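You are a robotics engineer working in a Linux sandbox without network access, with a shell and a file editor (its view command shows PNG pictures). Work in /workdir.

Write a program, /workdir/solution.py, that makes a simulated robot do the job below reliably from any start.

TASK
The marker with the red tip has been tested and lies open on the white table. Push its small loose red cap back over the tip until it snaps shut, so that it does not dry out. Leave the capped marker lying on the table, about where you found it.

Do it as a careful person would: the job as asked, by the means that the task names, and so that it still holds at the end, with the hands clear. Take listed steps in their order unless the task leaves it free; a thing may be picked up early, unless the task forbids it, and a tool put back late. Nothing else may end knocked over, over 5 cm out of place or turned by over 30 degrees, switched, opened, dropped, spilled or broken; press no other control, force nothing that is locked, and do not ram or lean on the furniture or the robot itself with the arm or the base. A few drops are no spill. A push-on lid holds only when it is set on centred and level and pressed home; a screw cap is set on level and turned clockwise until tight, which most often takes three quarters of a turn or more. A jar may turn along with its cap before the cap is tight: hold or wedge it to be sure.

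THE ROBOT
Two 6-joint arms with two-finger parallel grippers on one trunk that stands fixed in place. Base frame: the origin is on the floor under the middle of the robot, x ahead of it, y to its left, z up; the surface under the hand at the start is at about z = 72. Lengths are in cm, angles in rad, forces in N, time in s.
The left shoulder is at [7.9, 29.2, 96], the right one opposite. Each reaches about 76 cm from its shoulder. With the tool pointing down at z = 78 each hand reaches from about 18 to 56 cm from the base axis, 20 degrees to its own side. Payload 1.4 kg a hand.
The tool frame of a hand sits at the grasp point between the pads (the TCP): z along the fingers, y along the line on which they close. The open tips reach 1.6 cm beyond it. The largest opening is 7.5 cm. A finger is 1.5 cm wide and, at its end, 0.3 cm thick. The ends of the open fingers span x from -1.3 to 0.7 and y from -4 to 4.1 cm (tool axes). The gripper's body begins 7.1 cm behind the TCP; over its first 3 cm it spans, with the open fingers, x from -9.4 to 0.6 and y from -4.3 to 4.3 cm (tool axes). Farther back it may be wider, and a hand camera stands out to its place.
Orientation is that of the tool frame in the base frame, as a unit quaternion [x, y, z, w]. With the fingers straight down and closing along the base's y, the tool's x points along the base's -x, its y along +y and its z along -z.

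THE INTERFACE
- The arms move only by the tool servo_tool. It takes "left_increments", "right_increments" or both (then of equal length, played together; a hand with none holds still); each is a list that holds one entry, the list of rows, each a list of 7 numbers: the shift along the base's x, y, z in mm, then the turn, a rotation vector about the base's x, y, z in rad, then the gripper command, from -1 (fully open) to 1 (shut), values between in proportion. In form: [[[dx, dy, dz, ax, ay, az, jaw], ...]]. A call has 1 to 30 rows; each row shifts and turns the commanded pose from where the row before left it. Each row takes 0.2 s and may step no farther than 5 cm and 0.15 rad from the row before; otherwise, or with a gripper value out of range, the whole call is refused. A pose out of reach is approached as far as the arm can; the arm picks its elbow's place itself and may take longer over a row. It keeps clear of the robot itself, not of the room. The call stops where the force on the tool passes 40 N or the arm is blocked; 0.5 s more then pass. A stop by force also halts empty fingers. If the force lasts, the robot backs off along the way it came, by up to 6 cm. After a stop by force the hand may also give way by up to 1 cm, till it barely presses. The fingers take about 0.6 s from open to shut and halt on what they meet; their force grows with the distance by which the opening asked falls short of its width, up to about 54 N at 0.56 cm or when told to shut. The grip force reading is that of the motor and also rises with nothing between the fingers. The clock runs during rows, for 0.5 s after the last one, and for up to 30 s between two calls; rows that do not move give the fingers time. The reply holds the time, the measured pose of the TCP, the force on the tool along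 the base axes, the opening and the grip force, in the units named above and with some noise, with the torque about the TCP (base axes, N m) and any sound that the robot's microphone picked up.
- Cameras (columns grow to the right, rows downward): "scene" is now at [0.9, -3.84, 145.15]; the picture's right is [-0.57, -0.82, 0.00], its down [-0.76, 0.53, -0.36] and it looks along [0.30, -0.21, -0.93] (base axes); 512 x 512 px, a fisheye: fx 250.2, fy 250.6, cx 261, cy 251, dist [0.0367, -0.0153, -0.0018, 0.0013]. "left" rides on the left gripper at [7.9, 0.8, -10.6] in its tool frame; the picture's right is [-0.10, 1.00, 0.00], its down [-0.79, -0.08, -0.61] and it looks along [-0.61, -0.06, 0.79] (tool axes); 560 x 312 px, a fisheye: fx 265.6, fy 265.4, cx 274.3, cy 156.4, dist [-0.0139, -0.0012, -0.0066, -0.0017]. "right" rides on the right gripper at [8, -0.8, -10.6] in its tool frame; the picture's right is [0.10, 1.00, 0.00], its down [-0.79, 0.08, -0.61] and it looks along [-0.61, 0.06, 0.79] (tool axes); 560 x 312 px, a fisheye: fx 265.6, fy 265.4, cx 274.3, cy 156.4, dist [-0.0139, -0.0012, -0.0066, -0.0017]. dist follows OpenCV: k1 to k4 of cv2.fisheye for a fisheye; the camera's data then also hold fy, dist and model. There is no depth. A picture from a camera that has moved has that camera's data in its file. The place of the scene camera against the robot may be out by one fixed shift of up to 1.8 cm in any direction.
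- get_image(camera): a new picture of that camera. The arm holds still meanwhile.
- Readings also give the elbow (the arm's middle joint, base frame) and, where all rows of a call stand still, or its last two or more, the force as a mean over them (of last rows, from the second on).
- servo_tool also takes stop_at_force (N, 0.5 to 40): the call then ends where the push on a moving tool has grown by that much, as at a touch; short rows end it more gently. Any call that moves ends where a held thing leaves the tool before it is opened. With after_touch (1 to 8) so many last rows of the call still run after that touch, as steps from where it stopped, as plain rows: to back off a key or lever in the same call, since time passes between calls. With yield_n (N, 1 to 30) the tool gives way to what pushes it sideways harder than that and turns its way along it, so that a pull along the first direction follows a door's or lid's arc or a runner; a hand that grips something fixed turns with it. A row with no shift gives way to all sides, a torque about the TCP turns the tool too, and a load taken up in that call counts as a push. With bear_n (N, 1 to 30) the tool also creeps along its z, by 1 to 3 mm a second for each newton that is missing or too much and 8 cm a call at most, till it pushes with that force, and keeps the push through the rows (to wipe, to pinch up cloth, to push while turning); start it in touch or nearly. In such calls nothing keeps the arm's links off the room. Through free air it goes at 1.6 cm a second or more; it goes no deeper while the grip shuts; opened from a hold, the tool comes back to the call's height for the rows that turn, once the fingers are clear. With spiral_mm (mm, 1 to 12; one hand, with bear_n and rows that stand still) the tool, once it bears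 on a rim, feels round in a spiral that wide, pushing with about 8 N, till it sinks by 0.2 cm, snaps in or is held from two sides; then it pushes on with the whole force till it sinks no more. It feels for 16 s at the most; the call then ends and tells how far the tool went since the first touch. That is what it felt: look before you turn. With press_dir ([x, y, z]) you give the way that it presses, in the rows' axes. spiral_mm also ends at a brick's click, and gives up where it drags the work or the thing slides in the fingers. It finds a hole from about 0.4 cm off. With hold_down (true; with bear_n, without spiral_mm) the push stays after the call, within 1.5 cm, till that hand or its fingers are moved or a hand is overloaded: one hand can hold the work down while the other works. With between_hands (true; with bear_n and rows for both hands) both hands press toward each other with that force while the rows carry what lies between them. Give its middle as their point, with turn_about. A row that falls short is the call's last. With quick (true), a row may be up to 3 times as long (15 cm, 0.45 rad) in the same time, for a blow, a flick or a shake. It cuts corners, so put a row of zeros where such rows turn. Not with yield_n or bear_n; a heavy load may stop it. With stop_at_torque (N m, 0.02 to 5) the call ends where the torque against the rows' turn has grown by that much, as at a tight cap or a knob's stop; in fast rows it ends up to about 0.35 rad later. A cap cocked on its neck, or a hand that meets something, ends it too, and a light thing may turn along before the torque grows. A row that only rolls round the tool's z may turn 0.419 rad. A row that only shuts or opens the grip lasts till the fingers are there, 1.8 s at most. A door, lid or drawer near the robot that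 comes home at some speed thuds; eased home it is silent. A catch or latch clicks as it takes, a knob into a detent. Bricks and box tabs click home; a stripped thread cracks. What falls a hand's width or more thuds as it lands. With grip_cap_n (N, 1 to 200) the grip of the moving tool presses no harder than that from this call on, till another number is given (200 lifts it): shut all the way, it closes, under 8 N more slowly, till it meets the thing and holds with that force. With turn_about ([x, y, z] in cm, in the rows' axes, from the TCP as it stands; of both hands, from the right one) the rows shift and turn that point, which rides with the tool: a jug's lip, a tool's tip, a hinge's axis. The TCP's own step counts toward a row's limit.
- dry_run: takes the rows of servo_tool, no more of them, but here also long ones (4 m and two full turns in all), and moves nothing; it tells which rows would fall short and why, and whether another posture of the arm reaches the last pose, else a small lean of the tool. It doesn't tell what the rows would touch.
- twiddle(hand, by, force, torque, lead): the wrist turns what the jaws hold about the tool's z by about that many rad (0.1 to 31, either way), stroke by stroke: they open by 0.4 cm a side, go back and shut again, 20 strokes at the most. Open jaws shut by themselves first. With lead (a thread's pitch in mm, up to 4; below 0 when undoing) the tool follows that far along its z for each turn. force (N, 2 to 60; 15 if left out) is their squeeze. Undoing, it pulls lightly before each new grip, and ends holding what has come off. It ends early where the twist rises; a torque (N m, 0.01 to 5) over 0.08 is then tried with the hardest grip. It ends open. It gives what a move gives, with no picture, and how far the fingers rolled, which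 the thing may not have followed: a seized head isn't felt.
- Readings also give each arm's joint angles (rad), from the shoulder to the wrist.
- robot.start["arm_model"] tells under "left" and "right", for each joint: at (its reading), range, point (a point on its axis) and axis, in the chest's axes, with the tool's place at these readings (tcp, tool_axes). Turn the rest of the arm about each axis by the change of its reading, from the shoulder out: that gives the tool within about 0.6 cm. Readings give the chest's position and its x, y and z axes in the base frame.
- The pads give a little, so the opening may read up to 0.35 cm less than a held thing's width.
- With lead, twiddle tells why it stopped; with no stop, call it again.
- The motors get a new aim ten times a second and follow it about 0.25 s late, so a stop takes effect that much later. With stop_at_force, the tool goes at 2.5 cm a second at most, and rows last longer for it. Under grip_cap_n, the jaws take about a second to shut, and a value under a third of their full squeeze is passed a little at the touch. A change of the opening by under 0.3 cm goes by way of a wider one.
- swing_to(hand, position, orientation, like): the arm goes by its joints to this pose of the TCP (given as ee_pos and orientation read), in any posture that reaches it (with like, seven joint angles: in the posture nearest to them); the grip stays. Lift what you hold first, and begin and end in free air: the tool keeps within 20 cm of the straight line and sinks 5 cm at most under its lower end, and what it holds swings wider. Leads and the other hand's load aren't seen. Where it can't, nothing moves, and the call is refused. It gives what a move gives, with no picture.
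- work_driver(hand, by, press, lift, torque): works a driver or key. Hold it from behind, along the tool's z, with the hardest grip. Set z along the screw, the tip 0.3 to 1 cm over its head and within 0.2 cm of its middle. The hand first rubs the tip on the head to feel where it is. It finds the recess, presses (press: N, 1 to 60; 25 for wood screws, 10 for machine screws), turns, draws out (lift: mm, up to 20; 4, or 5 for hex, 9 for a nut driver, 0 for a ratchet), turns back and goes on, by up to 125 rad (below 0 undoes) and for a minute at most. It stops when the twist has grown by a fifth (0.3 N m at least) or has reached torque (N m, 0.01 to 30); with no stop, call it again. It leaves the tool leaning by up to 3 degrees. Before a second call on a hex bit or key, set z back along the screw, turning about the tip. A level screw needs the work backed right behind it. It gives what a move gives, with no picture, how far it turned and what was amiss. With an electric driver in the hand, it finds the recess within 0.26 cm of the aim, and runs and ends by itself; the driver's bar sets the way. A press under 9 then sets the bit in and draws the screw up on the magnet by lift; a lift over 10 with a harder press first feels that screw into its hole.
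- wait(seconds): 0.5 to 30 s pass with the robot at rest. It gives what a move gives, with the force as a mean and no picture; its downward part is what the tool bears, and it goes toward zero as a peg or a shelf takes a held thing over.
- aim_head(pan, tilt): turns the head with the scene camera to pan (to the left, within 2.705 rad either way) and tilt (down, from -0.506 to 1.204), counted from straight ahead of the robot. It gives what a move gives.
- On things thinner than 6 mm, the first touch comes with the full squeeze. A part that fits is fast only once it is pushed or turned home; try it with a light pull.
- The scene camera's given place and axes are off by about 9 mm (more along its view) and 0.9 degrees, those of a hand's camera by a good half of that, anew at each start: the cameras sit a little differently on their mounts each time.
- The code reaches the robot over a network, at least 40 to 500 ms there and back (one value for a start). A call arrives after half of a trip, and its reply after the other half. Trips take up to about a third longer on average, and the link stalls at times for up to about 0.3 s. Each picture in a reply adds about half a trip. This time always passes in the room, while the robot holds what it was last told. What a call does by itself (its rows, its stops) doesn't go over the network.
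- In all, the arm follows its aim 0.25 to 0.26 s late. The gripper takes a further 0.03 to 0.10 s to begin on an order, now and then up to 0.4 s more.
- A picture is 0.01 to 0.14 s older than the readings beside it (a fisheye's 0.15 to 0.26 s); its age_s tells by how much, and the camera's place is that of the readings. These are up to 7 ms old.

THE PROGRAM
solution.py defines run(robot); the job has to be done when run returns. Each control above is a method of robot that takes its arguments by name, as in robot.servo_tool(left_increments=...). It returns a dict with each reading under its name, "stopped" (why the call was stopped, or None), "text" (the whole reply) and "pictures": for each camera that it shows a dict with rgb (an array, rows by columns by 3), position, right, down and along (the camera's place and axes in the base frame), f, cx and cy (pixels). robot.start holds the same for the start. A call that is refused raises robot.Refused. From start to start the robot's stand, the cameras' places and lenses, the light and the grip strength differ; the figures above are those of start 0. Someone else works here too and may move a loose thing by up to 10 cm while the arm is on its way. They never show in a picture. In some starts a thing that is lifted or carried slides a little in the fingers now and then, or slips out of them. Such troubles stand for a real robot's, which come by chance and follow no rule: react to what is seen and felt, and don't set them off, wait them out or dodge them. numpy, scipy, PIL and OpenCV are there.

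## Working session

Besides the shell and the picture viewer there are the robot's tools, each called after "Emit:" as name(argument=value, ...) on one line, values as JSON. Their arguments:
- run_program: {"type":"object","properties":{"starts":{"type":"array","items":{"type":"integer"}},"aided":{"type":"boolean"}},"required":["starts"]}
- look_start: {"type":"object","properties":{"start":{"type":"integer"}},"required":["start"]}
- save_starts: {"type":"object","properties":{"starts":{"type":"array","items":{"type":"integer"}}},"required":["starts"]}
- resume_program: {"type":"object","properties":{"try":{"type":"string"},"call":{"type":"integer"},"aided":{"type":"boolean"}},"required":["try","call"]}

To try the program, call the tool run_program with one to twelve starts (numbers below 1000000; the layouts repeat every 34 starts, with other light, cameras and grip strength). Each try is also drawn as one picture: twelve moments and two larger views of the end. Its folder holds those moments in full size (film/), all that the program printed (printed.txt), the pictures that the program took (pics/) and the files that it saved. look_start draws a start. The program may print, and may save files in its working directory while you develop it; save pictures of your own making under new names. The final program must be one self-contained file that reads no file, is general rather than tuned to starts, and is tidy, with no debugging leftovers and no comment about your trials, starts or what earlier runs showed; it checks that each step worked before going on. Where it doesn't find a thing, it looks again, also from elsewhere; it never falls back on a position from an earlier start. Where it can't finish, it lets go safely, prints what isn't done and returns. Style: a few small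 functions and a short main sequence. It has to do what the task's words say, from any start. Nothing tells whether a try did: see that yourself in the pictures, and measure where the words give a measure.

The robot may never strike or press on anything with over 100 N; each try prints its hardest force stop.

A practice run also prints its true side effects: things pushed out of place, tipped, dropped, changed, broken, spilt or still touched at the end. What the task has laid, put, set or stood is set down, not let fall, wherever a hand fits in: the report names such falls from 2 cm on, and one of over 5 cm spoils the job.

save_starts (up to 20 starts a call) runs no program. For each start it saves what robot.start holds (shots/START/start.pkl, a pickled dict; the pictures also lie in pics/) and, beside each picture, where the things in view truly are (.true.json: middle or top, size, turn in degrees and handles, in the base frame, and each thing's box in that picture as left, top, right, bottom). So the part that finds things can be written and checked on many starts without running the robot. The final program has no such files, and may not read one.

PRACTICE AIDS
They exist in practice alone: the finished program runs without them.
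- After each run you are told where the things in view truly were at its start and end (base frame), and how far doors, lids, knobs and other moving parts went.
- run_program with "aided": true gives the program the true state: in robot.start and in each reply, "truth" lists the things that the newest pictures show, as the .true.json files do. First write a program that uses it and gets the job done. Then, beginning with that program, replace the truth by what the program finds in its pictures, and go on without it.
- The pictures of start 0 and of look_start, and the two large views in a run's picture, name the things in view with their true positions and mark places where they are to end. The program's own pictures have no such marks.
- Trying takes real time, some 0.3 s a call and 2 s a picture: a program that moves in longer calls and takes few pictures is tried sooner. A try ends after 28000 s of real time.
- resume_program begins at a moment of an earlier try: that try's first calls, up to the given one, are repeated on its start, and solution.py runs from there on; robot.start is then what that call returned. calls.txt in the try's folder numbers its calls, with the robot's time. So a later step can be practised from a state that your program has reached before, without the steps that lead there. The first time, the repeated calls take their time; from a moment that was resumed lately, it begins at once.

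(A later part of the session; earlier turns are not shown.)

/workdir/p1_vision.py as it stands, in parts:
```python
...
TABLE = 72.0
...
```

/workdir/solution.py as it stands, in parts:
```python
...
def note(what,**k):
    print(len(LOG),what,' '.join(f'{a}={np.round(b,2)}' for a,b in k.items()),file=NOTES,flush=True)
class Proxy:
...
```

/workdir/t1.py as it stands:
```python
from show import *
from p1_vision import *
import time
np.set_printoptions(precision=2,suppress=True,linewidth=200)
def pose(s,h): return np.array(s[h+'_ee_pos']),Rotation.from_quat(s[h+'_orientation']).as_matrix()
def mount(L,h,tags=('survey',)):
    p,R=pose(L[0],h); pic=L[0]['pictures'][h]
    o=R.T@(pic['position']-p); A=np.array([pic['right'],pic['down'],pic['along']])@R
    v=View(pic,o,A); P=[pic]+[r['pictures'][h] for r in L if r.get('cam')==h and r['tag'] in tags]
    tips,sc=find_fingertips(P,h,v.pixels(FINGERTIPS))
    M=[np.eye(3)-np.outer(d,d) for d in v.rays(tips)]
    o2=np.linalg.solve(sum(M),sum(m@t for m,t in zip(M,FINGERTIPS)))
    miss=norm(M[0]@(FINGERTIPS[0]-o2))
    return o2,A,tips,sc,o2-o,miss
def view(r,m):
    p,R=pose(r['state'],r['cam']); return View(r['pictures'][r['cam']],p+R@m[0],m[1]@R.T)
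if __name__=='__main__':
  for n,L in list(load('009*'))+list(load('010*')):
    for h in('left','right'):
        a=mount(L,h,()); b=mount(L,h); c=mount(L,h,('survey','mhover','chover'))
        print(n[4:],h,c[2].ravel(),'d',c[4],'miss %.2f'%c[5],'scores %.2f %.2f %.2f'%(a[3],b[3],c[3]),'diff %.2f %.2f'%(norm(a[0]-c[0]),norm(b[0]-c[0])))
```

```bash
cd /workdir; sed -i "s/np.round(b,2)/np.round(np.asarray(b,float),2)/" p3_dev.py; wc -l p1_vision.py p2_motion.py; cut -c1-230 runs/011_start3/notes.txt; cut -c1-260 runs/011_start4/notes.txt
```

```text
  207 p1_vision.py
  388 p2_motion.py
  595 total
4   pic left take_cap/approach/search t=4.3 m[41.4, -10.0, 72.8] 90 c[48.0, 4.0, 73.7] 0 
6   pic left take_cap/approach t=7.0 m[41.4, -10.0, 72.8] 90 c[48.0, 4.0, 73.7] 0 
9   pic left take_cap/approach t=9.9 m[41.4, -10.0, 72.8] 90 c[48.0, 4.0, 73.7] 0 
14   pic left take_cap/close_on t=16.0 m[41.4, -10.0, 72.8] 90 c[48.0, 4.0, 73.7] 0 
16 take_marker/park/move/shift ["left hand out of reach, approached as far as the arm can: row 12 (row 12: the arm would meet the robot's body; short by 2.0 cm and 0.052 rad)"] None 
18   pic right take_marker/approach/search t=23.1 m[41.4, -10.0, 72.8] 90 c[28.7, 15.1, 77.8] 1 
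20   pic right take_marker/approach t=25.6 m[41.4, -10.0, 72.8] 90 c[28.7, 15.1, 77.8] 1 
23   pic right take_marker/approach t=28.4 m[41.4, -10.0, 72.8] 90 c[28.7, 15.1, 77.8] 1 
27   pic right take_marker/close_on t=33.8 m[41.5, -9.3, 72.8] 91 c[28.6, 15.1, 77.8] 1 
33   pic left put_cap_on/line_up/nib_from_left t=44.1 m[39.6, -9.9, 77.4] 66 c[36.4, 1.7, 82.8] 64 
36   pic left put_cap_on/line_up/nib_from_left t=47.2 m[39.6, -9.9, 77.4] 66 c[36.1, 1.3, 82.9] 64 
38   pic left put_cap_on/line_up/nib_from_left t=49.8 m[39.6, -9.9, 77.4] 66 c[36.8, -1.4, 81.7] 64 
39   pic right put_cap_on/line_up t=49.8 m[39.6, -9.9, 77.4] 66 c[36.8, -1.4, 81.7] 64 
39 line gap=1.97 aside=0.84 height=0.18 yaw=3.63 pitch=1.42 drift=1.96
42   pic left put_cap_on/line_up/nib_from_left t=53.5 m[39.6, -9.9, 77.4] 66 c[37.1, 1.3, 82.7] 66 
44   pic left put_cap_on/line_up/nib_from_left t=56.1 m[39.6, -9.9, 77.4] 66 c[37.8, -1.2, 81.5] 66 
45   pic right put_cap_on/line_up t=56.1 m[39.6, -9.9, 77.4] 66 c[37.8, -1.2, 81.5] 66 
45 line gap=1.76 aside=-0.11 height=0.03 yaw=0.84 pitch=-0.18 drift=1.94
47   pic right put_cap_on/slide_on t=59.0 m[39.6, -9.9, 77.4] 66 c[38.1, -2.4, 81.0] 66 
47 slide gap=-0.07 aside=-0.14
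49   pic right put_cap_on/slide_on t=60.8 m[39.6, -9.9, 77.4] 66 c[38.1, -2.9, 80.7] 66 
49 slide gap=-0.0 aside=-0.06
51   pic right put_cap_on/slide_on t=63.5 m[39.6, -9.9, 77.4] 66 c[38.4, -4.2, 80.1] 66 
51 slide gap=-1.49 aside=-0.08
59 put_cap_on/press_home/shift ['heard: snap'] None 
4   pic left take_cap/approach/search t=3.9 m[31.4, -10.0, 72.8] 90 c[38.0, 4.0, 73.7] 0 
6   pic left take_cap/approach t=6.8 m[31.4, -10.0, 72.8] 90 c[38.0, 4.0, 73.7] 0 
9   pic left take_cap/approach t=9.7 m[31.4, -10.0, 72.8] 90 c[38.0, 4.0, 73.7] 0 
14   pic left take_cap/close_on t=15.8 m[31.4, -10.0, 72.8] 90 c[37.9, 3.9, 73.7] 0 
16 take_marker/park/move/shift ["left hand out of reach, approached as far as the arm can: row 8 (row 8: the arm would meet the robot's body; short by 0.6 cm and 0.017 rad)"] None 
17 take_marker/park/move/shift ["left hand out of reach, approached as far as the arm can: row 1 (row 1: the arm would meet the robot's body; short by 1.5 cm and 0.052 rad)"] None 
19   pic right take_marker/approach/search t=22.8 m[31.4, -10.0, 72.8] 90 c[28.6, 14.3, 77.8] 2 
21   pic right take_marker/approach t=25.0 m[31.4, -10.0, 72.8] 90 c[28.6, 14.3, 77.8] 2 
23   pic right take_marker/approach t=26.8 m[31.4, -10.0, 72.8] 90 c[28.6, 14.4, 77.8] 2 
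28   pic right take_marker/close_on t=33.1 m[31.6, -9.5, 72.8] 90 c[28.6, 14.4, 77.8] 2 
34   pic left put_cap_on/line_up/nib_from_left t=43.4 m[39.8, -9.8, 77.2] 64 c[36.7, 1.7, 82.7] 65 
37   pic left put_cap_on/line_up/nib_from_left t=46.4 m[39.8, -9.9, 77.2] 64 c[36.5, 1.6, 82.9] 65 
39   pic left put_cap_on/line_up/nib_from_left t=48.9 m[39.8, -9.9, 77.2] 64 c[37.3, -1.0, 81.6] 64 
40   pic right put_cap_on/line_up t=48.9 m[39.8, -9.9, 77.2] 64 c[37.3, -1.0, 81.6] 64 
40 line gap=2.21 aside=0.73 height=0.04 yaw=2.86 pitch=0.22 drift=1.87
43   pic left put_cap_on/line_up/nib_from_left t=52.6 m[39.7, -9.9, 77.2] 64 c[37.5, 1.3, 82.6] 65 
45   pic left put_cap_on/line_up/nib_from_left t=55.1 m[39.7, -9.9, 77.2] 64 c[38.2, -1.3, 81.4] 65 
46   pic right put_cap_on/line_up t=55.1 m[39.7, -9.9, 77.2] 64 c[38.2, -1.3, 81.4] 65 
46 line gap=1.68 aside=-0.05 height=0.09 yaw=-0.5 pitch=-0.02 drift=2.09
49   pic left put_cap_on/line_up/nib_from_left t=58.8 m[39.7, -9.9, 77.2] 64 c[37.3, 1.5, 82.5] 64 
51   pic left put_cap_on/line_up/nib_from_left t=61.4 m[39.7, -9.9, 77.2] 64 c[38.2, -1.2, 81.3] 64 
52   pic right put_cap_on/line_up t=61.4 m[39.7, -9.9, 77.2] 64 c[38.2, -1.2, 81.3] 64 
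52 line gap=1.74 aside=-0.04 height=-0.09 yaw=-0.93 pitch=-0.87 drift=0.85
55   pic left put_cap_on/line_up/nib_from_left t=65.1 m[39.7, -9.9, 77.2] 64 c[37.4, 1.4, 82.6] 63 
57   pic left put_cap_on/line_up/nib_from_left t=67.6 m[39.7, -9.9, 77.1] 64 c[38.0, -1.3, 81.3] 63 
58   pic right put_cap_on/line_up t=67.6 m[39.7, -9.9, 77.1] 64 c[38.0, -1.3, 81.3] 63 
58 line gap=1.69 aside=0.08 height=-0.13 yaw=0.78 pitch=-0.36 drift=0.46
61   pic left put_cap_on/line_up/nib_from_left t=71.3 m[39.7, -9.9, 77.1] 64 c[37.4, 1.2, 82.6] 63 
63   pic left put_cap_on/line_up/nib_from_left t=73.8 m[39.7, -9.9, 77.1] 64 c[38.2, -1.4, 81.5] 63 
64   pic right put_cap_on/line_up t=73.8 m[39.7, -9.9, 77.1] 64 c[38.2, -1.4, 81.5] 63 
64 line gap=1.68 aside=-0.04 height=0.12 yaw=-0.51 pitch=1.27 drift=1.74
66   pic right put_cap_on/slide_on t=76.4 m[39.7, -9.9, 77.1] 64 c[38.5, -2.4, 81.0] 63 
66 unseen 
68   pic right put_cap_on/slide_on t=78.6 m[39.7, -9.9, 77.1] 64 c[38.7, -3.3, 80.6] 63 
68 slide gap=-0.42 aside=-0.27
70   pic right put_cap_on/slide_on t=81.1 m[39.7, -9.9, 77.1] 64 c[38.6, -4.3, 80.0] 63 
70 slide gap=-1.55 aside=0.01
77 put_cap_on/press_home/shift ['heard: snap'] None 
```

```bash
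cd /workdir && cat p1_vision.py
```

```text
"""Cap the red marker: the right hand holds the marker, the left hand pushes the cap on.

Lengths are in cm. A pose is a pair (position, rotation matrix) in the base frame.
"""
import re
from collections import namedtuple

import cv2
import numpy as np
from scipy.ndimage import map_coordinates
from scipy.optimize import least_squares
from scipy.spatial.transform import Rotation

AHEAD, LEFT, UP = np.eye(3)
TABLE = 72.0
SHOULDER = {"left": np.array([7.9, 29.2, 96.0]), "right": np.array([7.9, -29.2, 96.0])}
FINGERTIPS = np.array([[0.6, -3.9, 1.6], [0.6, 3.9, 1.6]])  # of the open hand, in its tool frame
FINGER_OUTLINES = (  # in pixels from each tip, in the left camera; the right one sees them mirrored
    [(-18.2, 25), (-2.2, 0.7), (0, 0), (2.8, 1), (6.8, 14), (7.4, 25)],
    [(-3.2, 25), (-4.2, 14), (-3.3, 1.5), (0, 0), (2, 1), (21, 25)],
)

BARREL_RADIUS, NIB_TO_TAIL, NIB_TO_SHOULDER = 0.8, 12.9, 2.45
CAP_RADIUS, CAP_TOP_RADIUS, CAP_HALF = 0.835, 0.765, 1.67
EDGE_LOSS = 0.6  # pixels that a red patch loses to its bright surroundings

WIDE, NARROW = 7.5, 4.2  # openings of the fingers
HIGH, LOW = 7.0, 3.0  # how far short of a grasp the hand stops to look
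GRIP_BEHIND_NIB = 4.0
LOOKOUTS = {
    "left": [(38, 3), (30, 3), (40, 11), (38, -6), (28, -8), (22, 8), (40, 18)],
    "right": [(31, -12), (38, -12), (24, -12), (31, -21), (31, -3), (38, -21), (22, -21)],
}

# The nib is raised to MEETING and points along LINE; ACROSS is level and NORMAL points upward.
MEETING = np.array([38.0, -4.0, TABLE + 8.3])
LINE, ACROSS, NORMAL = Rotation.from_euler("ZY", [105, -25], degrees=True).as_matrix().T
GAP, RUN_UP = 1.7, 3.0

Blob = namedtuple("Blob", "ray outline span")  # unit rays; span is the widest angle across it
Thing = namedtuple("Thing", "place axis")  # marker: nib, tail to nib; cap: middle, top to mouth


class Trouble(Exception):
    """A step did not work out."""


def norm(vector):
    return np.linalg.norm(vector)


def unit(vectors):
    return vectors / np.linalg.norm(vectors, axis=-1, keepdims=True)


def turn(axis, degrees):
    return Rotation.from_rotvec(axis * degrees, degrees=True).as_matrix()


# ---------------------------------------------------------------- seeing

class View:
    """One picture of a hand camera, placed in the base frame."""

    def __init__(self, picture, origin, axes):
        self.origin, self.axes, self.focal = origin, axes, picture["f"]
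        matrix = [[picture["f"], 0, picture["cx"]], [0, picture["fy"], picture["cy"]], [0, 0, 1]]
        self.lens = np.array(matrix, float), np.array(picture["dist"], float)
        image = picture["rgb"].astype(np.float32)
        least = image.min(axis=2)
        white = np.median(image[least >= np.percentile(least, 70)], axis=0)
        r, self.grey, b = cv2.split(cv2.GaussianBlur(image / white, (0, 0), 0.8))
        self.red = r - (self.grey + b) / 2
        self.redness = (r - self.grey - abs(self.grey - b)) / (r + 0.15)

    def rays(self, pixels):
        flat = cv2.fisheye.undistortPoints(np.array(pixels, float).reshape(-1, 1, 2), *self.lens)
        return unit(np.c_[flat[:, 0], np.ones(len(flat))]) @ self.axes

    def pixels(self, points):
        local = (points - self.origin) @ self.axes.T
        flat = (local[..., :2] / np.maximum(local[..., 2:], 0.1)).reshape(-1, 1, 2)
        return cv2.fisheye.distortPoints(flat, *self.lens).reshape(*points.shape[:-1], 2)

    def sample(self, layer, points):
        column, row = np.moveaxis(self.pixels(points), -1, 0)
        return map_coordinates(layer, [row, column], order=1)

    def on_plane(self, ray, point, normal=UP):
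        return self.origin + ray * ((point - self.origin) @ normal) / (ray @ normal)

    def blobs(self):
        """The strongly red patches, each outlined where its red has fallen to a half."""
        count, labels, stats, _ = cv2.connectedComponentsWithStats(np.uint8(self.redness > 0.2))
        for label in range(1, count):
            x, y, width, height, area = stats[label]
            if area < 4:
                continue
            x0, y0 = max(x - 4, 0), max(y - 4, 0)
            box = np.s_[y0:y + height + 4, x0:x + width + 4]
            red = self.red[box] * cv2.dilate(np.uint8(labels[box] == label), np.ones((3, 3)))
            inside = red - 0.5 * cv2.dilate(red, np.ones((5, 5)))
            fine = cv2.resize(inside, None, fx=4, fy=4, interpolation=cv2.INTER_LINEAR) > 0
            contours, _ = cv2.findContours(np.uint8(fine), cv2.RETR_EXTERNAL, cv2.CHAIN_APPROX_NONE)
            edge = max(contours, key=len)[:, 0]
            edge = edge[np.linspace(0, len(edge) - 1, 80).astype(int)]
            outline = self.rays((edge + 0.5) / 4 - 0.5 + [x0, y0])
            yield Blob(unit(outline.mean(axis=0)), outline, np.arccos(min((outline @ outline.T).min(), 1)))


def find_fingertips(pictures, hand, expected):
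    """The pixels of the two open fingertips: what stays dark in all the pictures."""
    brightest = np.max([picture["rgb"].max(axis=2) for picture in pictures], axis=0)
    outlines = FINGER_OUTLINES if hand == "left" else np.multiply(FINGER_OUTLINES[::-1], [-1, 1])
    tips = []
    for outline, near in zip(outlines, expected.round().astype(int)):
        wedge = np.full((4 * 32, 4 * 48), 255, np.uint8)
        cv2.fillPoly(wedge, [np.int32(np.round(4 * np.add(outline, [24, 8])))], 0)
        window = brightest[near[1] - 38:near[1] + 54, near[0] - 54:near[0] + 54]
        window = cv2.resize(window, None, fx=4, fy=4, interpolation=cv2.INTER_CUBIC)
        match = cv2.matchTemplate(window, cv2.GaussianBlur(wedge, (0, 0), 3), cv2.TM_CCOEFF_NORMED)
        _, score, _, corner = cv2.minMaxLoc(match)
        tips.append((near - 30 + np.divide(corner, 4) - 0.375, score))
    return np.array([tip for tip, _ in tips]), min(score for _, score in tips)


def fit_cap(view, blob, guess, frame, shift_sd, turn_sd):
    """Fit the cap's silhouette to a blob, parts of which may be hidden.

    The guess is trusted to shift_sd (cm) and turn_sd (degrees) along the axes of frame.
    Returns the cap and the misfit of each outline point in pixels (positive: outside).
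    """
    angles = np.linspace(0, np.pi, 31)[:, None]
    lengthwise, crosswise = np.cos(angles), np.sin(angles)
    spread = np.r_[shift_sd, turn_sd]

    def cap(change):
        change = change * spread
        return Thing(guess.place + frame @ change[:3], turn(frame @ change[3:], 1) @ guess.axis)

    def misfit(change):
        middle, axis = cap(change)
        sight = middle - view.origin
        offset = blob.outline * (blob.outline @ sight)[:, None] - sight
        cos = blob.outline @ axis
        sin = np.sqrt(1.000001 - cos ** 2)
        along = offset @ axis / sin
        across = abs((offset * np.cross(blob.outline, axis)).sum(axis=1)) / sin
        end, rim = CAP_HALF * sin * lengthwise, np.hypot(cos * lengthwise, crosswise)
        extent = np.maximum(CAP_RADIUS * rim + end, CAP_TOP_RADIUS * rim - end)
        beyond = (along * lengthwise + across * crosswise - extent).max(axis=0)
        return beyond * view.focal / norm(sight) + EDGE_LOSS

    def residuals(change):
        pixels = misfit(change)
        return np.r_[1.5 * pixels / (1 + pixels ** 2) ** np.where(pixels < 0, 0.5, 0.25), change]

    best = least_squares(residuals, np.zeros(6), max_nfev=40).x
    return cap(best), misfit(best)


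def within_reach(place):
    return 12 < place[0] < 62 and -32 < place[1] < 30


def find_cap(view):
    """The loose cap on the table, standing or lying, or None."""
    axes = [-UP] + [turn(UP, degrees) @ AHEAD for degrees in (0, 45, 90, 135)]
    found, least = None, 0.45
    for blob in view.blobs():
        for axis in axes:
            standing = axis[2] < 0
            place = view.on_plane(blob.ray, (TABLE + (CAP_HALF if standing else CAP_RADIUS)) * UP)
            if not (within_reach(place) and 1.4 < blob.span * norm(place - view.origin) < 4.6):
                continue
            cap, misfit = fit_cap(view, blob, Thing(place, axis), np.eye(3), (3, 3, 0.5), (3, 3, 40))
            error = abs(misfit).mean() + 0.05 * abs(cap.place[2] - place[2]) + (0 if standing else 0.06)
            if error < least:
                found, least = cap, error
    return found


def trace_barrel(view, nib):
    """The way from tail to nib in which a barrel with a red end shows best, and how well."""
    axes = np.array([turn(UP, degrees) @ AHEAD for degrees in range(360)])[:, None]
    middles = nib - axes * np.linspace(3, 12, 19)[:, None]
    sides = unit(np.cross(axes, middles - view.origin))
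    shade = [np.log(view.sample(view.grey, middles + sides * offset) + 0.05)
             for offset in (-1.05, -0.55, 0.55, 1.05)]
    edges = (np.clip(shade[1] - shade[0], -0.1, 0.25) + np.clip(shade[2] - shade[3], -0.1, 0.25))
    ends = nib - axes * np.linspace(NIB_TO_TAIL - 1, NIB_TO_TAIL + 1.5, 26)[:, None]
    tail = np.mean([view.sample(view.redness, ends + sides[:, -1:] * offset)
                    for offset in (-0.4, -0.2, 0, 0.2, 0.4)], axis=0).max(axis=1)
    score = edges.mean(axis=1) * np.clip(tail / 0.06, 0, 1)
    return axes[score.argmax(), 0], score.max()


def find_marker(view):
    """The open marker on the table, or None."""
    found, best = None, 0.08
    for blob in view.blobs():
        nib = view.on_plane(blob.ray, (TABLE + BARREL_RADIUS) * UP)
        if within_reach(nib) and 0.25 < blob.span * norm(nib - view.origin) < 1.0:
            axis, score = trace_barrel(view, nib)
            if score > best:
                found, best = Thing(nib, axis), score
    return found
```

```bash
cd /workdir && cat p2_motion.py && cat p3_dev.py && cat show.py t3.py
```

```text
def find_nib(view, near, within):
    """The ray to the nib-sized blob that passes nearest to a point, or None."""
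    sight = near - view.origin
    rays = [blob.ray for blob in view.blobs() if 0.25 < blob.span * norm(sight) < 1.0]
    ray = max(rays, key=lambda ray: ray @ sight, default=None)
    return ray if ray is not None and norm(np.cross(ray, sight)) < within else None


def find_cap_blob(view, near, within):
    """The cap-sized blob that lies nearest to a point, or None."""
    sight = near - view.origin
    blobs = [blob for blob in view.blobs() if 1.3 < blob.span * norm(sight) < 5.0]
    blob = max(blobs, key=lambda blob: blob.ray @ sight, default=None)
    return blob if blob is not None and norm(np.cross(blob.ray, sight)) < within else None


def mouth(cap):
    return cap.place + CAP_HALF * cap.axis


# ---------------------------------------------------------------- the robot

class Bot:
    """The robot, its latest readings and what is known about the work."""

    def __init__(self, robot):
        self.robot, self.readings = robot, robot.start
        self.opening = {"left": WIDE, "right": WIDE}
        self.held = {}  # hand: the thing in its tool frame
        self.found_at = {}  # hand: the pose in which it first took its thing
        self.snapped = False
        self.mount, self.mount_score, self.open_pictures = {}, {}, {}
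        for hand in self.opening:
            picture, (place, rotation) = robot.start["pictures"][hand], self.pose(hand)
            axes = np.array([picture["right"], picture["down"], picture["along"]])
            self.mount[hand] = (picture["position"] - place) @ rotation, axes @ rotation
            self.mount_score[hand], self.open_pictures[hand] = 0.8, [picture]

    def pose(self, hand):
        rotation = Rotation.from_quat(self.readings[hand + "_orientation"]).as_matrix()
        return np.array(self.readings[hand + "_ee_pos"]), rotation

    def listen(self, reply):
        for sound in re.findall(r"\b(snap|pop)\b", " ".join(re.findall("heard:.*", reply["text"]))):
            self.snapped = sound == "snap"

    def play(self, hand, steps, **options):
        """Run steps (a shift in cm and a rotation vector each) and check what the hands hold."""
        jaw = 1 - 2 * self.opening[hand] / WIDE
        rows = [[*(10 * step[:3]).tolist(), *step[3:].tolist(), jaw] for step in steps]
        for first in range(0, len(rows), 30):
            self.readings = self.robot.servo_tool(**{hand + "_increments": [rows[first:first + 30]]}, **options)
            self.listen(self.readings)
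            for holder in list(self.held):
                if self.readings[holder + "_grip_width"] < 1.0:
                    del self.held[holder]
                    raise Trouble(f"the {holder} hand has lost its hold")
            if self.readings["stopped"]:
                raise Trouble(f"the {hand} hand was stopped: {self.readings['stopped']}")

    def shift(self, hand, shift, spin=np.zeros(3), pace=2.0, **options):
        count = int(max(norm(shift) / pace, norm(spin) / 0.12)) + 1
        self.play(hand, [np.r_[shift, spin] / count] * count + [np.zeros(6)], **options)

    def move(self, hand, place, rotation, pace=2.0, corrections=0):
        """Go to a pose; each correction takes up what the soft joints have left over."""
        for attempt in range(1 + corrections):
            now, turned = self.pose(hand)
            if attempt and norm(place - now) < 0.15:
                break
            self.shift(hand, place - now, Rotation.from_matrix(rotation @ turned.T).as_rotvec(), pace)
        if norm(place - self.pose(hand)[0]) > 3:
            raise Trouble(f"the {hand} hand cannot reach {place.round(1)}")

    def set_fingers(self, hand, opening):
        self.opening[hand] = opening
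        self.play(hand, np.zeros((4, 6)))

    def touch_down(self, hand):
        self.play(hand, np.zeros((5, 6)), bear_n=2)

    def look(self, hand):
        reply = self.robot.get_image(camera=hand)
        self.listen(reply)
        picture = reply["pictures"][hand]
        if self.opening[hand] == WIDE and len(self.open_pictures[hand]) < 6:
            self.open_pictures[hand].append(picture)
            self.calibrate(hand)
        (place, rotation), (origin, axes) = self.pose(hand), self.mount[hand]
        return View(picture, place + rotation @ origin, axes @ rotation.T)

    def calibrate(self, hand):
        """Put the camera where the rays to the two fingertips say that it sits."""
        view = View(self.open_pictures[hand][0], *self.mount[hand])
        tips, score = find_fingertips(self.open_pictures[hand], hand, view.pixels(FINGERTIPS))
        if score > self.mount_score[hand]:
            across = [np.eye(3) - np.outer(ray, ray) for ray in view.rays(tips)]
            origin = np.linalg.solve(sum(across), sum(a @ tip for a, tip in zip(across, FINGERTIPS)))
            self.mount[hand], self.mount_score[hand] = (origin, view.axes), score

    def hold(self, hand, thing):
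        place, rotation = self.pose(hand)
        self.held[hand] = Thing((thing.place - place) @ rotation, thing.axis @ rotation)

    def in_hand(self, hand):
        (place, rotation), thing = self.pose(hand), self.held[hand]
        return Thing(place + rotation @ thing.place, rotation @ thing.axis)


# ---------------------------------------------------------------- picking up and putting down

def pointing_down(camera_side, lean=0.0):
    """Fingers down, then leaned by some degrees toward the side away from the camera."""
    x = unit(camera_side * [1, 1, 0])
    return np.column_stack([x, np.cross(-UP, x), -UP]) @ turn(LEFT, -lean)


def grasp_for_marker(marker):
    return marker.place - GRIP_BEHIND_NIB * marker.axis + 0.8 * UP, pointing_down(marker.axis)


def grasp_for_cap(cap):
    inward = (SHOULDER["left"] - cap.place) * [1, 1, 0]
    lean = np.clip(20 + 2.5 * (norm(inward) - 50), 20, 40)
    return cap.place - 1.1 * cap.axis, pointing_down(inward, lean)


def search(bot, hand, find):
    """Look down on the table from one place after another."""
    bot.opening[hand] = WIDE
    for x, y in LOOKOUTS[hand]:
        bot.move(hand, np.array([x, y, TABLE + 16]), pointing_down(-AHEAD, -10), pace=3)
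        thing = find(bot.look(hand))
        if thing:
            return thing
    raise Trouble(f"the {hand} camera does not find its thing")


def approach(bot, hand, find, grasp_for):
    """Come down over a thing, looking again on the way in case it has been moved."""
    thing, clearance = search(bot, hand, find), HIGH
    for _ in range(8):
        place, rotation = grasp_for(thing)
        bot.opening[hand] = WIDE if clearance == HIGH else NARROW
        bot.move(hand, place - clearance * rotation[:, 2], rotation, corrections=clearance == LOW)
        seen = find(bot.look(hand))
        stayed = seen and norm(seen.place - thing.place) < clearance / 3 and seen.axis @ thing.axis > 0.98
        if stayed and clearance == LOW:
            return seen
        if not stayed and clearance == LOW:
            bot.shift(hand, (LOW - HIGH) * rotation[:, 2])
        thing, clearance = seen or search(bot, hand, find), LOW if stayed else HIGH
    raise Trouble(f"the {hand} hand does not get over its thing")


def close_on(bot, hand, thing, see_held):
    """Shut the fingers, make sure of the hold, and lift."""
    bot.set_fingers(hand, 0)
    if not 1.2 < bot.readings[hand + "_grip_width"] < 1.9:
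        bot.set_fingers(hand, NARROW)
        raise Trouble(f"the {hand} hand has missed")
    bot.found_at.setdefault(hand, bot.pose(hand))
    bot.hold(hand, thing)
    bot.held[hand].place[1] = bot.held[hand].axis[1] = 0
    see_held(bot, bot.look(hand))
    bot.shift(hand, 3.5 * UP, pace=1)


def see_held_cap(bot, view):
    """Renew the cap's place in the left hand."""
    guess, rotation = bot.in_hand("left"), bot.pose("left")[1]
    blob = find_cap_blob(view, guess.place, 1.5)
    if blob:
        guess = Thing(view.origin + blob.ray * norm(guess.place - view.origin), guess.axis)
        cap, misfit = fit_cap(view, blob, guess, rotation, (0.4, 0.4, 0.4), (0.5, 2, 0.5))
        if np.median(abs(misfit)) < 0.8:
            bot.hold("left", cap)
            return cap
    raise Trouble("the cap is not seen in the left hand")


def see_held_marker(bot, view):
    """Renew the nib's place in the right hand."""
    guess, (place, rotation) = bot.in_hand("right"), bot.pose("right")
    ray = find_nib(view, guess.place, 1.5)
    if ray is None:
        raise Trouble("the nib is not seen in the right hand")
    bot.hold("right", Thing(view.on_plane(ray, place + 0.8 * rotation[:, 2], rotation[:, 2]), rotation[:, 0]))
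    return bot.in_hand("right")


def take_cap(bot):
    park(bot, "right")
    cap = approach(bot, "left", find_cap, grasp_for_cap)
    bot.move("left", *grasp_for_cap(cap), pace=0.7, corrections=2)
    close_on(bot, "left", cap, see_held_cap)


def take_marker(bot):
    park(bot, "left")
    marker = approach(bot, "right", find_marker, grasp_for_marker)
    place, rotation = grasp_for_marker(marker)
    bot.move("right", place + 0.4 * UP, rotation, pace=0.7, corrections=1)
    bot.touch_down("right")
    close_on(bot, "right", marker, see_held_marker)


def park(bot, hand):
    """Bring a hand to its own side: low if it holds something, else high."""
    place = np.array([27.0, 16.0 if hand == "left" else -24.0, TABLE + (6 if hand in bot.held else 18)])
    if hand not in bot.held and bot.pose(hand)[0][2] < TABLE + 8:
        bot.shift(hand, 7 * UP)
    lean = 20 if hand == "left" and hand in bot.held else 0
    bot.move(hand, place, pointing_down(-AHEAD, lean))


def put_down(bot, hand):
    """Set the held thing down where it was found, let go and draw back."""
    place, rotation = bot.found_at[hand]
    bot.move(hand, place + 3 * UP, rotation, corrections=1)
    bot.move(hand, place + 0.5 * UP, rotation, pace=0.7, corrections=1)
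    bot.touch_down(hand)
    del bot.held[hand]
    bot.set_fingers(hand, NARROW)
    bot.shift(hand, -8 * rotation[:, 2], pace=1)


# ---------------------------------------------------------------- capping

def present(bot):
    """Raise the nib to the meeting place and bring the cap before it, well apart."""
    nib, rotation = bot.held["right"], turn(ACROSS, -2) @ np.column_stack([LINE, -ACROSS, -NORMAL])
    bot.move("right", MEETING - rotation @ nib.place, rotation, corrections=1)
    cap = bot.held["left"]
    x = np.cross(LEFT, cap.axis)
    rotation = np.column_stack([ACROSS, -NORMAL, -LINE]) @ np.array([x, LEFT, cap.axis])
    bot.move("left", MEETING + (GAP + RUN_UP) * LINE - rotation @ mouth(cap), rotation, corrections=1)


def nib_from_left(bot):
    """The cap and the ray to the nib, as the left camera sees them."""
    view = bot.look("left")
    cap = see_held_cap(bot, view)
    ray = find_nib(view, bot.in_hand("right").place, 4.0)
    return cap, view.origin, ray


def cap_from_right(bot, view, height):
    """The cap as the right camera sees it, given how far it lies above the marker, or None."""
    nib, rotation = bot.in_hand("right"), bot.pose("right")[1]
    blob = find_cap_blob(view, nib.place + 1.5 * nib.axis, 3.5)
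    if blob is None:
        return None
    middle = view.on_plane(blob.ray, nib.place + height * NORMAL, NORMAL)
    guess = Thing(middle + CAP_HALF * nib.axis, -nib.axis)
    cap, misfit = fit_cap(view, blob, guess, rotation, (2, 2, 0.05), (1, 2, 10))
    return cap if np.mean(abs(misfit) < 0.8) > 0.4 else None


def nearest_on_ray(origin, ray, point):
    return origin + ray * (ray @ (point - origin))


def line_up(bot):
    """Bring the cap's mouth onto the marker's line, a little before the nib.

    Each try ends with the same run-up, so that the joints' friction takes the same toll.
    """
    cap, origin, ray = nib_from_left(bot)
    if ray is None:
        raise Trouble("the left camera does not see the nib")
    shift = nearest_on_ray(origin, ray, MEETING) + (GAP + RUN_UP) * LINE - mouth(cap)
    spin = np.zeros(3)
    for attempt in range(7):
        bot.shift("left", shift + 1.5 * LINE, spin, turn_about=(mouth(bot.in_hand("left")) - bot.pose("left")[0]).tolist())
        bot.shift("left", -1.5 * LINE, pace=0.5)
        _, far_origin, far_ray = nib_from_left(bot)
        bot.shift("left", -RUN_UP * LINE, pace=0.5)
        cap, origin, ray = nib_from_left(bot)
        view = bot.look("right")
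        nib = see_held_marker(bot, view)
        if far_ray is None:
            raise Trouble("the left camera does not see the nib")
        if ray is None:
            shift, spin = (RUN_UP + 0.8) * LINE, np.zeros(3)
            continue
        tip = nearest_on_ray(origin, ray, mouth(cap) - GAP * LINE)
        up = unit(np.cross(ACROSS, cap.axis))
        height = (mouth(cap) - tip) @ up
        side_view = cap_from_right(bot, view, height)
        if side_view is None:
            shift, spin = (RUN_UP - 0.8) * LINE - height * NORMAL, np.zeros(3)
            continue
        offset = mouth(side_view) - nib.place
        gap, aside, yaw = offset @ nib.axis, offset @ ACROSS, -side_view.axis @ ACROSS
        tip = nearest_on_ray(origin, ray, mouth(cap) - gap * LINE - aside * ACROSS)
        height = (mouth(cap) - tip) @ up
        drift = (nearest_on_ray(far_origin, far_ray, tip) - tip) @ NORMAL / RUN_UP
        pitch = -cap.axis @ NORMAL + np.clip(drift, -0.12, 0.12)
        note("line", gap=gap, aside=aside, height=height, yaw=np.degrees(yaw), pitch=np.degrees(pitch), drift=np.degrees(drift))
        slack = 1 + attempt / 4
        if abs(height) < 0.06 * slack and abs(aside) < 0.2 and max(abs(yaw), abs(pitch)) < 0.03 * slack:
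            return gap, aside
        shift = (RUN_UP + GAP - gap) * LINE - aside * ACROSS - (height - gap * pitch) * NORMAL
        spin = pitch * ACROSS - yaw * NORMAL
    raise Trouble("cap and marker do not come into line")


def slide_on(bot, gap, aside):
    """Slide the cap over the nib, steering it by the right camera."""
    for goal in (0.5, -0.5, -1.6):
        bot.shift("left", (goal - gap) * LINE - aside * ACROSS, pace=0.2)
        cap, nib = cap_from_right(bot, bot.look("right"), 0), bot.in_hand("right")
        if cap is None:
            gap, aside = goal, 0
            note("unseen")
            continue
        gap, aside = (mouth(cap) - nib.place) @ nib.axis, (mouth(cap) - nib.place) @ ACROSS
        note("slide", gap=gap, aside=aside)
    if gap > -1.0:
        raise Trouble("the cap catches on the tip")
    return gap


def press_home(bot, gap):
    """Push until the cap snaps, rocking it if need be, and ease off again."""
    travel, pushed = gap + NIB_TO_SHOULDER, 0.0
    while not bot.snapped and pushed < travel + 1.8:
        bot.shift("left", -0.3 * LINE, pace=0.15)
        pushed += 0.3
    note("pushed", over=pushed - travel, snapped=bot.snapped)
    lean = np.zeros(3)
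    for step in range(1, 17):
        if bot.snapped:
            break
        goal = 0.01 * step * (turn(LINE, 60 * step) @ ACROSS)
        pivot = mouth(bot.in_hand("left")) - bot.pose("left")[0]
        bot.shift("left", np.zeros(3), goal - lean, turn_about=pivot.tolist())
        lean = goal
        note("rock", step=step, snapped=bot.snapped)
    bot.shift("left", max(pushed - travel, 0) * LINE, pace=0.3)
    if not bot.snapped:
        raise Trouble("the cap does not snap shut")


def put_cap_on(bot):
    present(bot)
    try:
        press_home(bot, slide_on(bot, *line_up(bot)))
    except Trouble:
        if not bot.snapped:
            bot.shift("left", 6 * LINE, pace=0.5)
        raise


def release_cap(bot):
    del bot.held["left"]
    bot.set_fingers("left", NARROW)
    bot.shift("left", 7 * LINE, pace=1)
    park(bot, "left")


# ---------------------------------------------------------------- the job

def do_job(bot):
    if not bot.snapped:
        if "left" not in bot.held:
            take_cap(bot)
        if "right" not in bot.held:
            take_marker(bot)
        put_cap_on(bot)
    if "left" in bot.held:
        release_cap(bot)
    put_down(bot, "right")
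    bot.look("right")


def run(robot):
    bot = Bot(robot)
    for _ in range(4):
        try:
            do_job(bot)
            print("The marker is capped and lies where it was found.")
            return
        except Trouble as trouble:
            print(f"Trying again: {trouble}.")


import pickle, sys, traceback
LOG=[]; NOTES=open('notes.txt','w')
def note(what,**k):
    print(len(LOG),what,' '.join(f'{a}={np.round(np.asarray(b,float),2)}' for a,b in k.items()),file=NOTES,flush=True)
class Proxy:
    def __init__(s,r): s.r=r; s.start=r.start; s.state=r.start; LOG.append(dict(r.start,tag='start')); s.Refused=r.Refused; s.T={}
    def who(s): return '/'.join(f.name for f in traceback.extract_stack()[:-2] if 'solution' in f.filename and f.name not in('run','_run','do_job','play','look','<module>'))
    def servo_tool(s,**k):
        r=s.state=s.r.servo_tool(**k); LOG.append(dict(r,call=k,tag=s.who()))
        ex=[l for l in r['text'].split('\n') if not l.startswith(('left_','right_','clock','chest','head','left joints','right joints'))]
        if ex or r['stopped']: note(f"{s.who()} {ex} {r['stopped']}")
        return r
    def get_image(s,camera):
        r=s.r.get_image(camera=camera)
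        for t in r.get('truth',[]):
            if t['centre'][1]<35 and t['centre'][0]<70 and t['name'] in('marker','marker cap'): s.T[t['name'][-1].replace('r','m').replace('p','c')]=t
        LOG.append(dict(r,state=s.state,cam=camera,tag=s.who(),T=dict(s.T)))
        note(f"  pic {camera} {s.who()} t={s.state['clock']} "+' '.join(f"{k}{t['centre']} {t['tilt']}" for k,t in s.T.items()))
        return r
_run=run
def run(robot):
    try: _run(Proxy(robot))
    finally: pickle.dump(LOG,open('log.pkl','wb'))
import sys,pickle,glob,numpy as np,cv2
def load(pat):
    for d in sorted(glob.glob('runs/'+pat),key=lambda s:(int(s.split('start')[1]),s)):
        try: yield d[5:],pickle.load(open(d+'/log.pkl','rb'))
        except FileNotFoundError: pass
def grid(ims,cols,out='/tmp/m.png'):
    H=max(i.shape[0] for i in ims);W=max(i.shape[1] for i in ims)
    ims=[cv2.copyMakeBorder(i,0,H-i.shape[0],0,W-i.shape[1],0) for i in ims]
    while len(ims)%cols: ims.append(ims[0]*0)
    cv2.imwrite(out,np.vstack([np.hstack(ims[r:r+cols]) for r in range(0,len(ims),cols)]))
def bgr(rgb,box=None,sc=1,txt='',gain=True):
    im=rgb[...,::-1].astype(np.float32)
    if gain: im=im*220/np.percentile(im,95)
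    if box: im=im[box[1]:box[3],box[0]:box[2]]
    im=np.ascontiguousarray(np.clip(cv2.resize(im,None,fx=sc,fy=sc,interpolation=cv2.INTER_CUBIC),0,255).astype(np.uint8))
    cv2.putText(im,txt,(3,14),0,0.45,(0,255,255),1); return im
from t1 import *
ims=[]
def draw(r,v,blob,cap,sc=6,txt='',half=45):
    c=v.pixels(v.origin+blob.ray*10); x0,y0=int(c[0])-half,max(int(c[1])-half,0)
    im=bgr(r['pictures'][r['cam']]['rgb'],(x0,y0,x0+2*half,y0+2*half),sc,txt)
    f=lambda P:((v.pixels(P)-[x0,y0]+.5)*sc-.5).round().astype(int)
    for p in f(v.origin+blob.outline*10): cv2.circle(im,tuple(map(int,p)),1,(0,255,0),-1)
    if cap:
        a=unit(np.cross(cap.axis,[.3,.5,.8]));b=np.cross(cap.axis,a);t=np.linspace(0,6.283,40)[:,None]
        P=np.vstack([cap.place+s*CAP_HALF*cap.axis+(CAP_RADIUS if s>0 else CAP_TOP_RADIUS)*(a*np.cos(t)+b*np.sin(t)) for s in(-1,1)])
        cv2.polylines(im,[cv2.convexHull(f(P).astype(np.int32))],True,(255,255,0),1)
    return im
if __name__=='__main__':
  for n,L in list(load('009*'))+list(load('010*')):
    M={h:mount(L,h,('survey','mhover','chover')) for h in('left','right')}
    for r in L:
        if r.get('tag') in('chover','copen'):
            v=view(r,M['left']); c0=np.array(r['T']['c']['centre'])
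            b=max(v.blobs(),key=lambda b:b.ray@unit(c0-v.origin))
            cap,mis=fit_cap(v,b,Thing(v.on_plane(b.ray,c0),-UP),np.eye(3),(3,3,.5),(3,3,40))
            ims.append(draw(r,v,b,cap,2.6,f'{n[4:]} {abs(mis).mean():.2f} {cap.place[2]:.2f}'))
  grid(ims,7)
```

```bash
cd /workdir && python - <<'E'
s=open('p2_motion.py').read()
s=s.replace('''np.array([27.0, 16.0 if hand == "left" else -24.0, TABLE + (6 if hand in bot.held else 18)])''','''np.array([33.0, 16.0 if hand == "left" else -26.0, TABLE + (6 if hand in bot.held else 18)])''')
open('p2_motion.py','w').write(s)
E
cat p1_vision.py p2_motion.py p3_dev.py > solution.py; ls runs | tail -5; cat runs/011_*start3*/notes.txt | cut -c1-200
```

```text
010_start7
010_start8
010_start9
011_start3
011_start4
4   pic left take_cap/approach/search t=4.3 m[41.4, -10.0, 72.8] 90 c[48.0, 4.0, 73.7] 0 
6   pic left take_cap/approach t=7.0 m[41.4, -10.0, 72.8] 90 c[48.0, 4.0, 73.7] 0 
9   pic left take_cap/approach t=9.9 m[41.4, -10.0, 72.8] 90 c[48.0, 4.0, 73.7] 0 
14   pic left take_cap/close_on t=16.0 m[41.4, -10.0, 72.8] 90 c[48.0, 4.0, 73.7] 0 
16 take_marker/park/move/shift ["left hand out of reach, approached as far as the arm can: row 12 (row 12: the arm would meet the robot's body; short by 2.0 cm and 0.052 rad)"] None 
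18   pic right take_marker/approach/search t=23.1 m[41.4, -10.0, 72.8] 90 c[28.7, 15.1, 77.8] 1 
20   pic right take_marker/approach t=25.6 m[41.4, -10.0, 72.8] 90 c[28.7, 15.1, 77.8] 1 
23   pic right take_marker/approach t=28.4 m[41.4, -10.0, 72.8] 90 c[28.7, 15.1, 77.8] 1 
27   pic right take_marker/close_on t=33.8 m[41.5, -9.3, 72.8] 91 c[28.6, 15.1, 77.8] 1 
33   pic left put_cap_on/line_up/nib_from_left t=44.1 m[39.6, -9.9, 77.4] 66 c[36.4, 1.7, 82.8] 64 
36   pic left put_cap_on/line_up/nib_from_left t=47.2 m[39.6, -9.9, 77.4] 66 c[36.1, 1.3, 82.9] 64 
38   pic left put_cap_on/line_up/nib_from_left t=49.8 m[39.6, -9.9, 77.4] 66 c[36.8, -1.4, 81.7] 64 
39   pic right put_cap_on/line_up t=49.8 m[39.6, -9.9, 77.4] 66 c[36.8, -1.4, 81.7] 64 
39 line gap=1.97 aside=0.84 height=0.18 yaw=3.63 pitch=1.42 drift=1.96
42   pic left put_cap_on/line_up/nib_from_left t=53.5 m[39.6, -9.9, 77.4] 66 c[37.1, 1.3, 82.7] 66 
44   pic left put_cap_on/line_up/nib_from_left t=56.1 m[39.6, -9.9, 77.4] 66 c[37.8, -1.2, 81.5] 66 
45   pic right put_cap_on/line_up t=56.1 m[39.6, -9.9, 77.4] 66 c[37.8, -1.2, 81.5] 66 
45 line gap=1.76 aside=-0.11 height=0.03 yaw=0.84 pitch=-0.18 drift=1.94
47   pic right put_cap_on/slide_on t=59.0 m[39.6, -9.9, 77.4] 66 c[38.1, -2.4, 81.0] 66 
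47 slide gap=-0.07 aside=-0.14
49   pic right put_cap_on/slide_on t=60.8 m[39.6, -9.9, 77.4] 66 c[38.1, -2.9, 80.7] 66 
49 slide gap=-0.0 aside=-0.06
51   pic right put_cap_on/slide_on t=63.5 m[39.6, -9.9, 77.4] 66 c[38.4, -4.2, 80.1] 66 
51 slide gap=-1.49 aside=-0.08
59 put_cap_on/press_home/shift ['heard: snap'] None 
```

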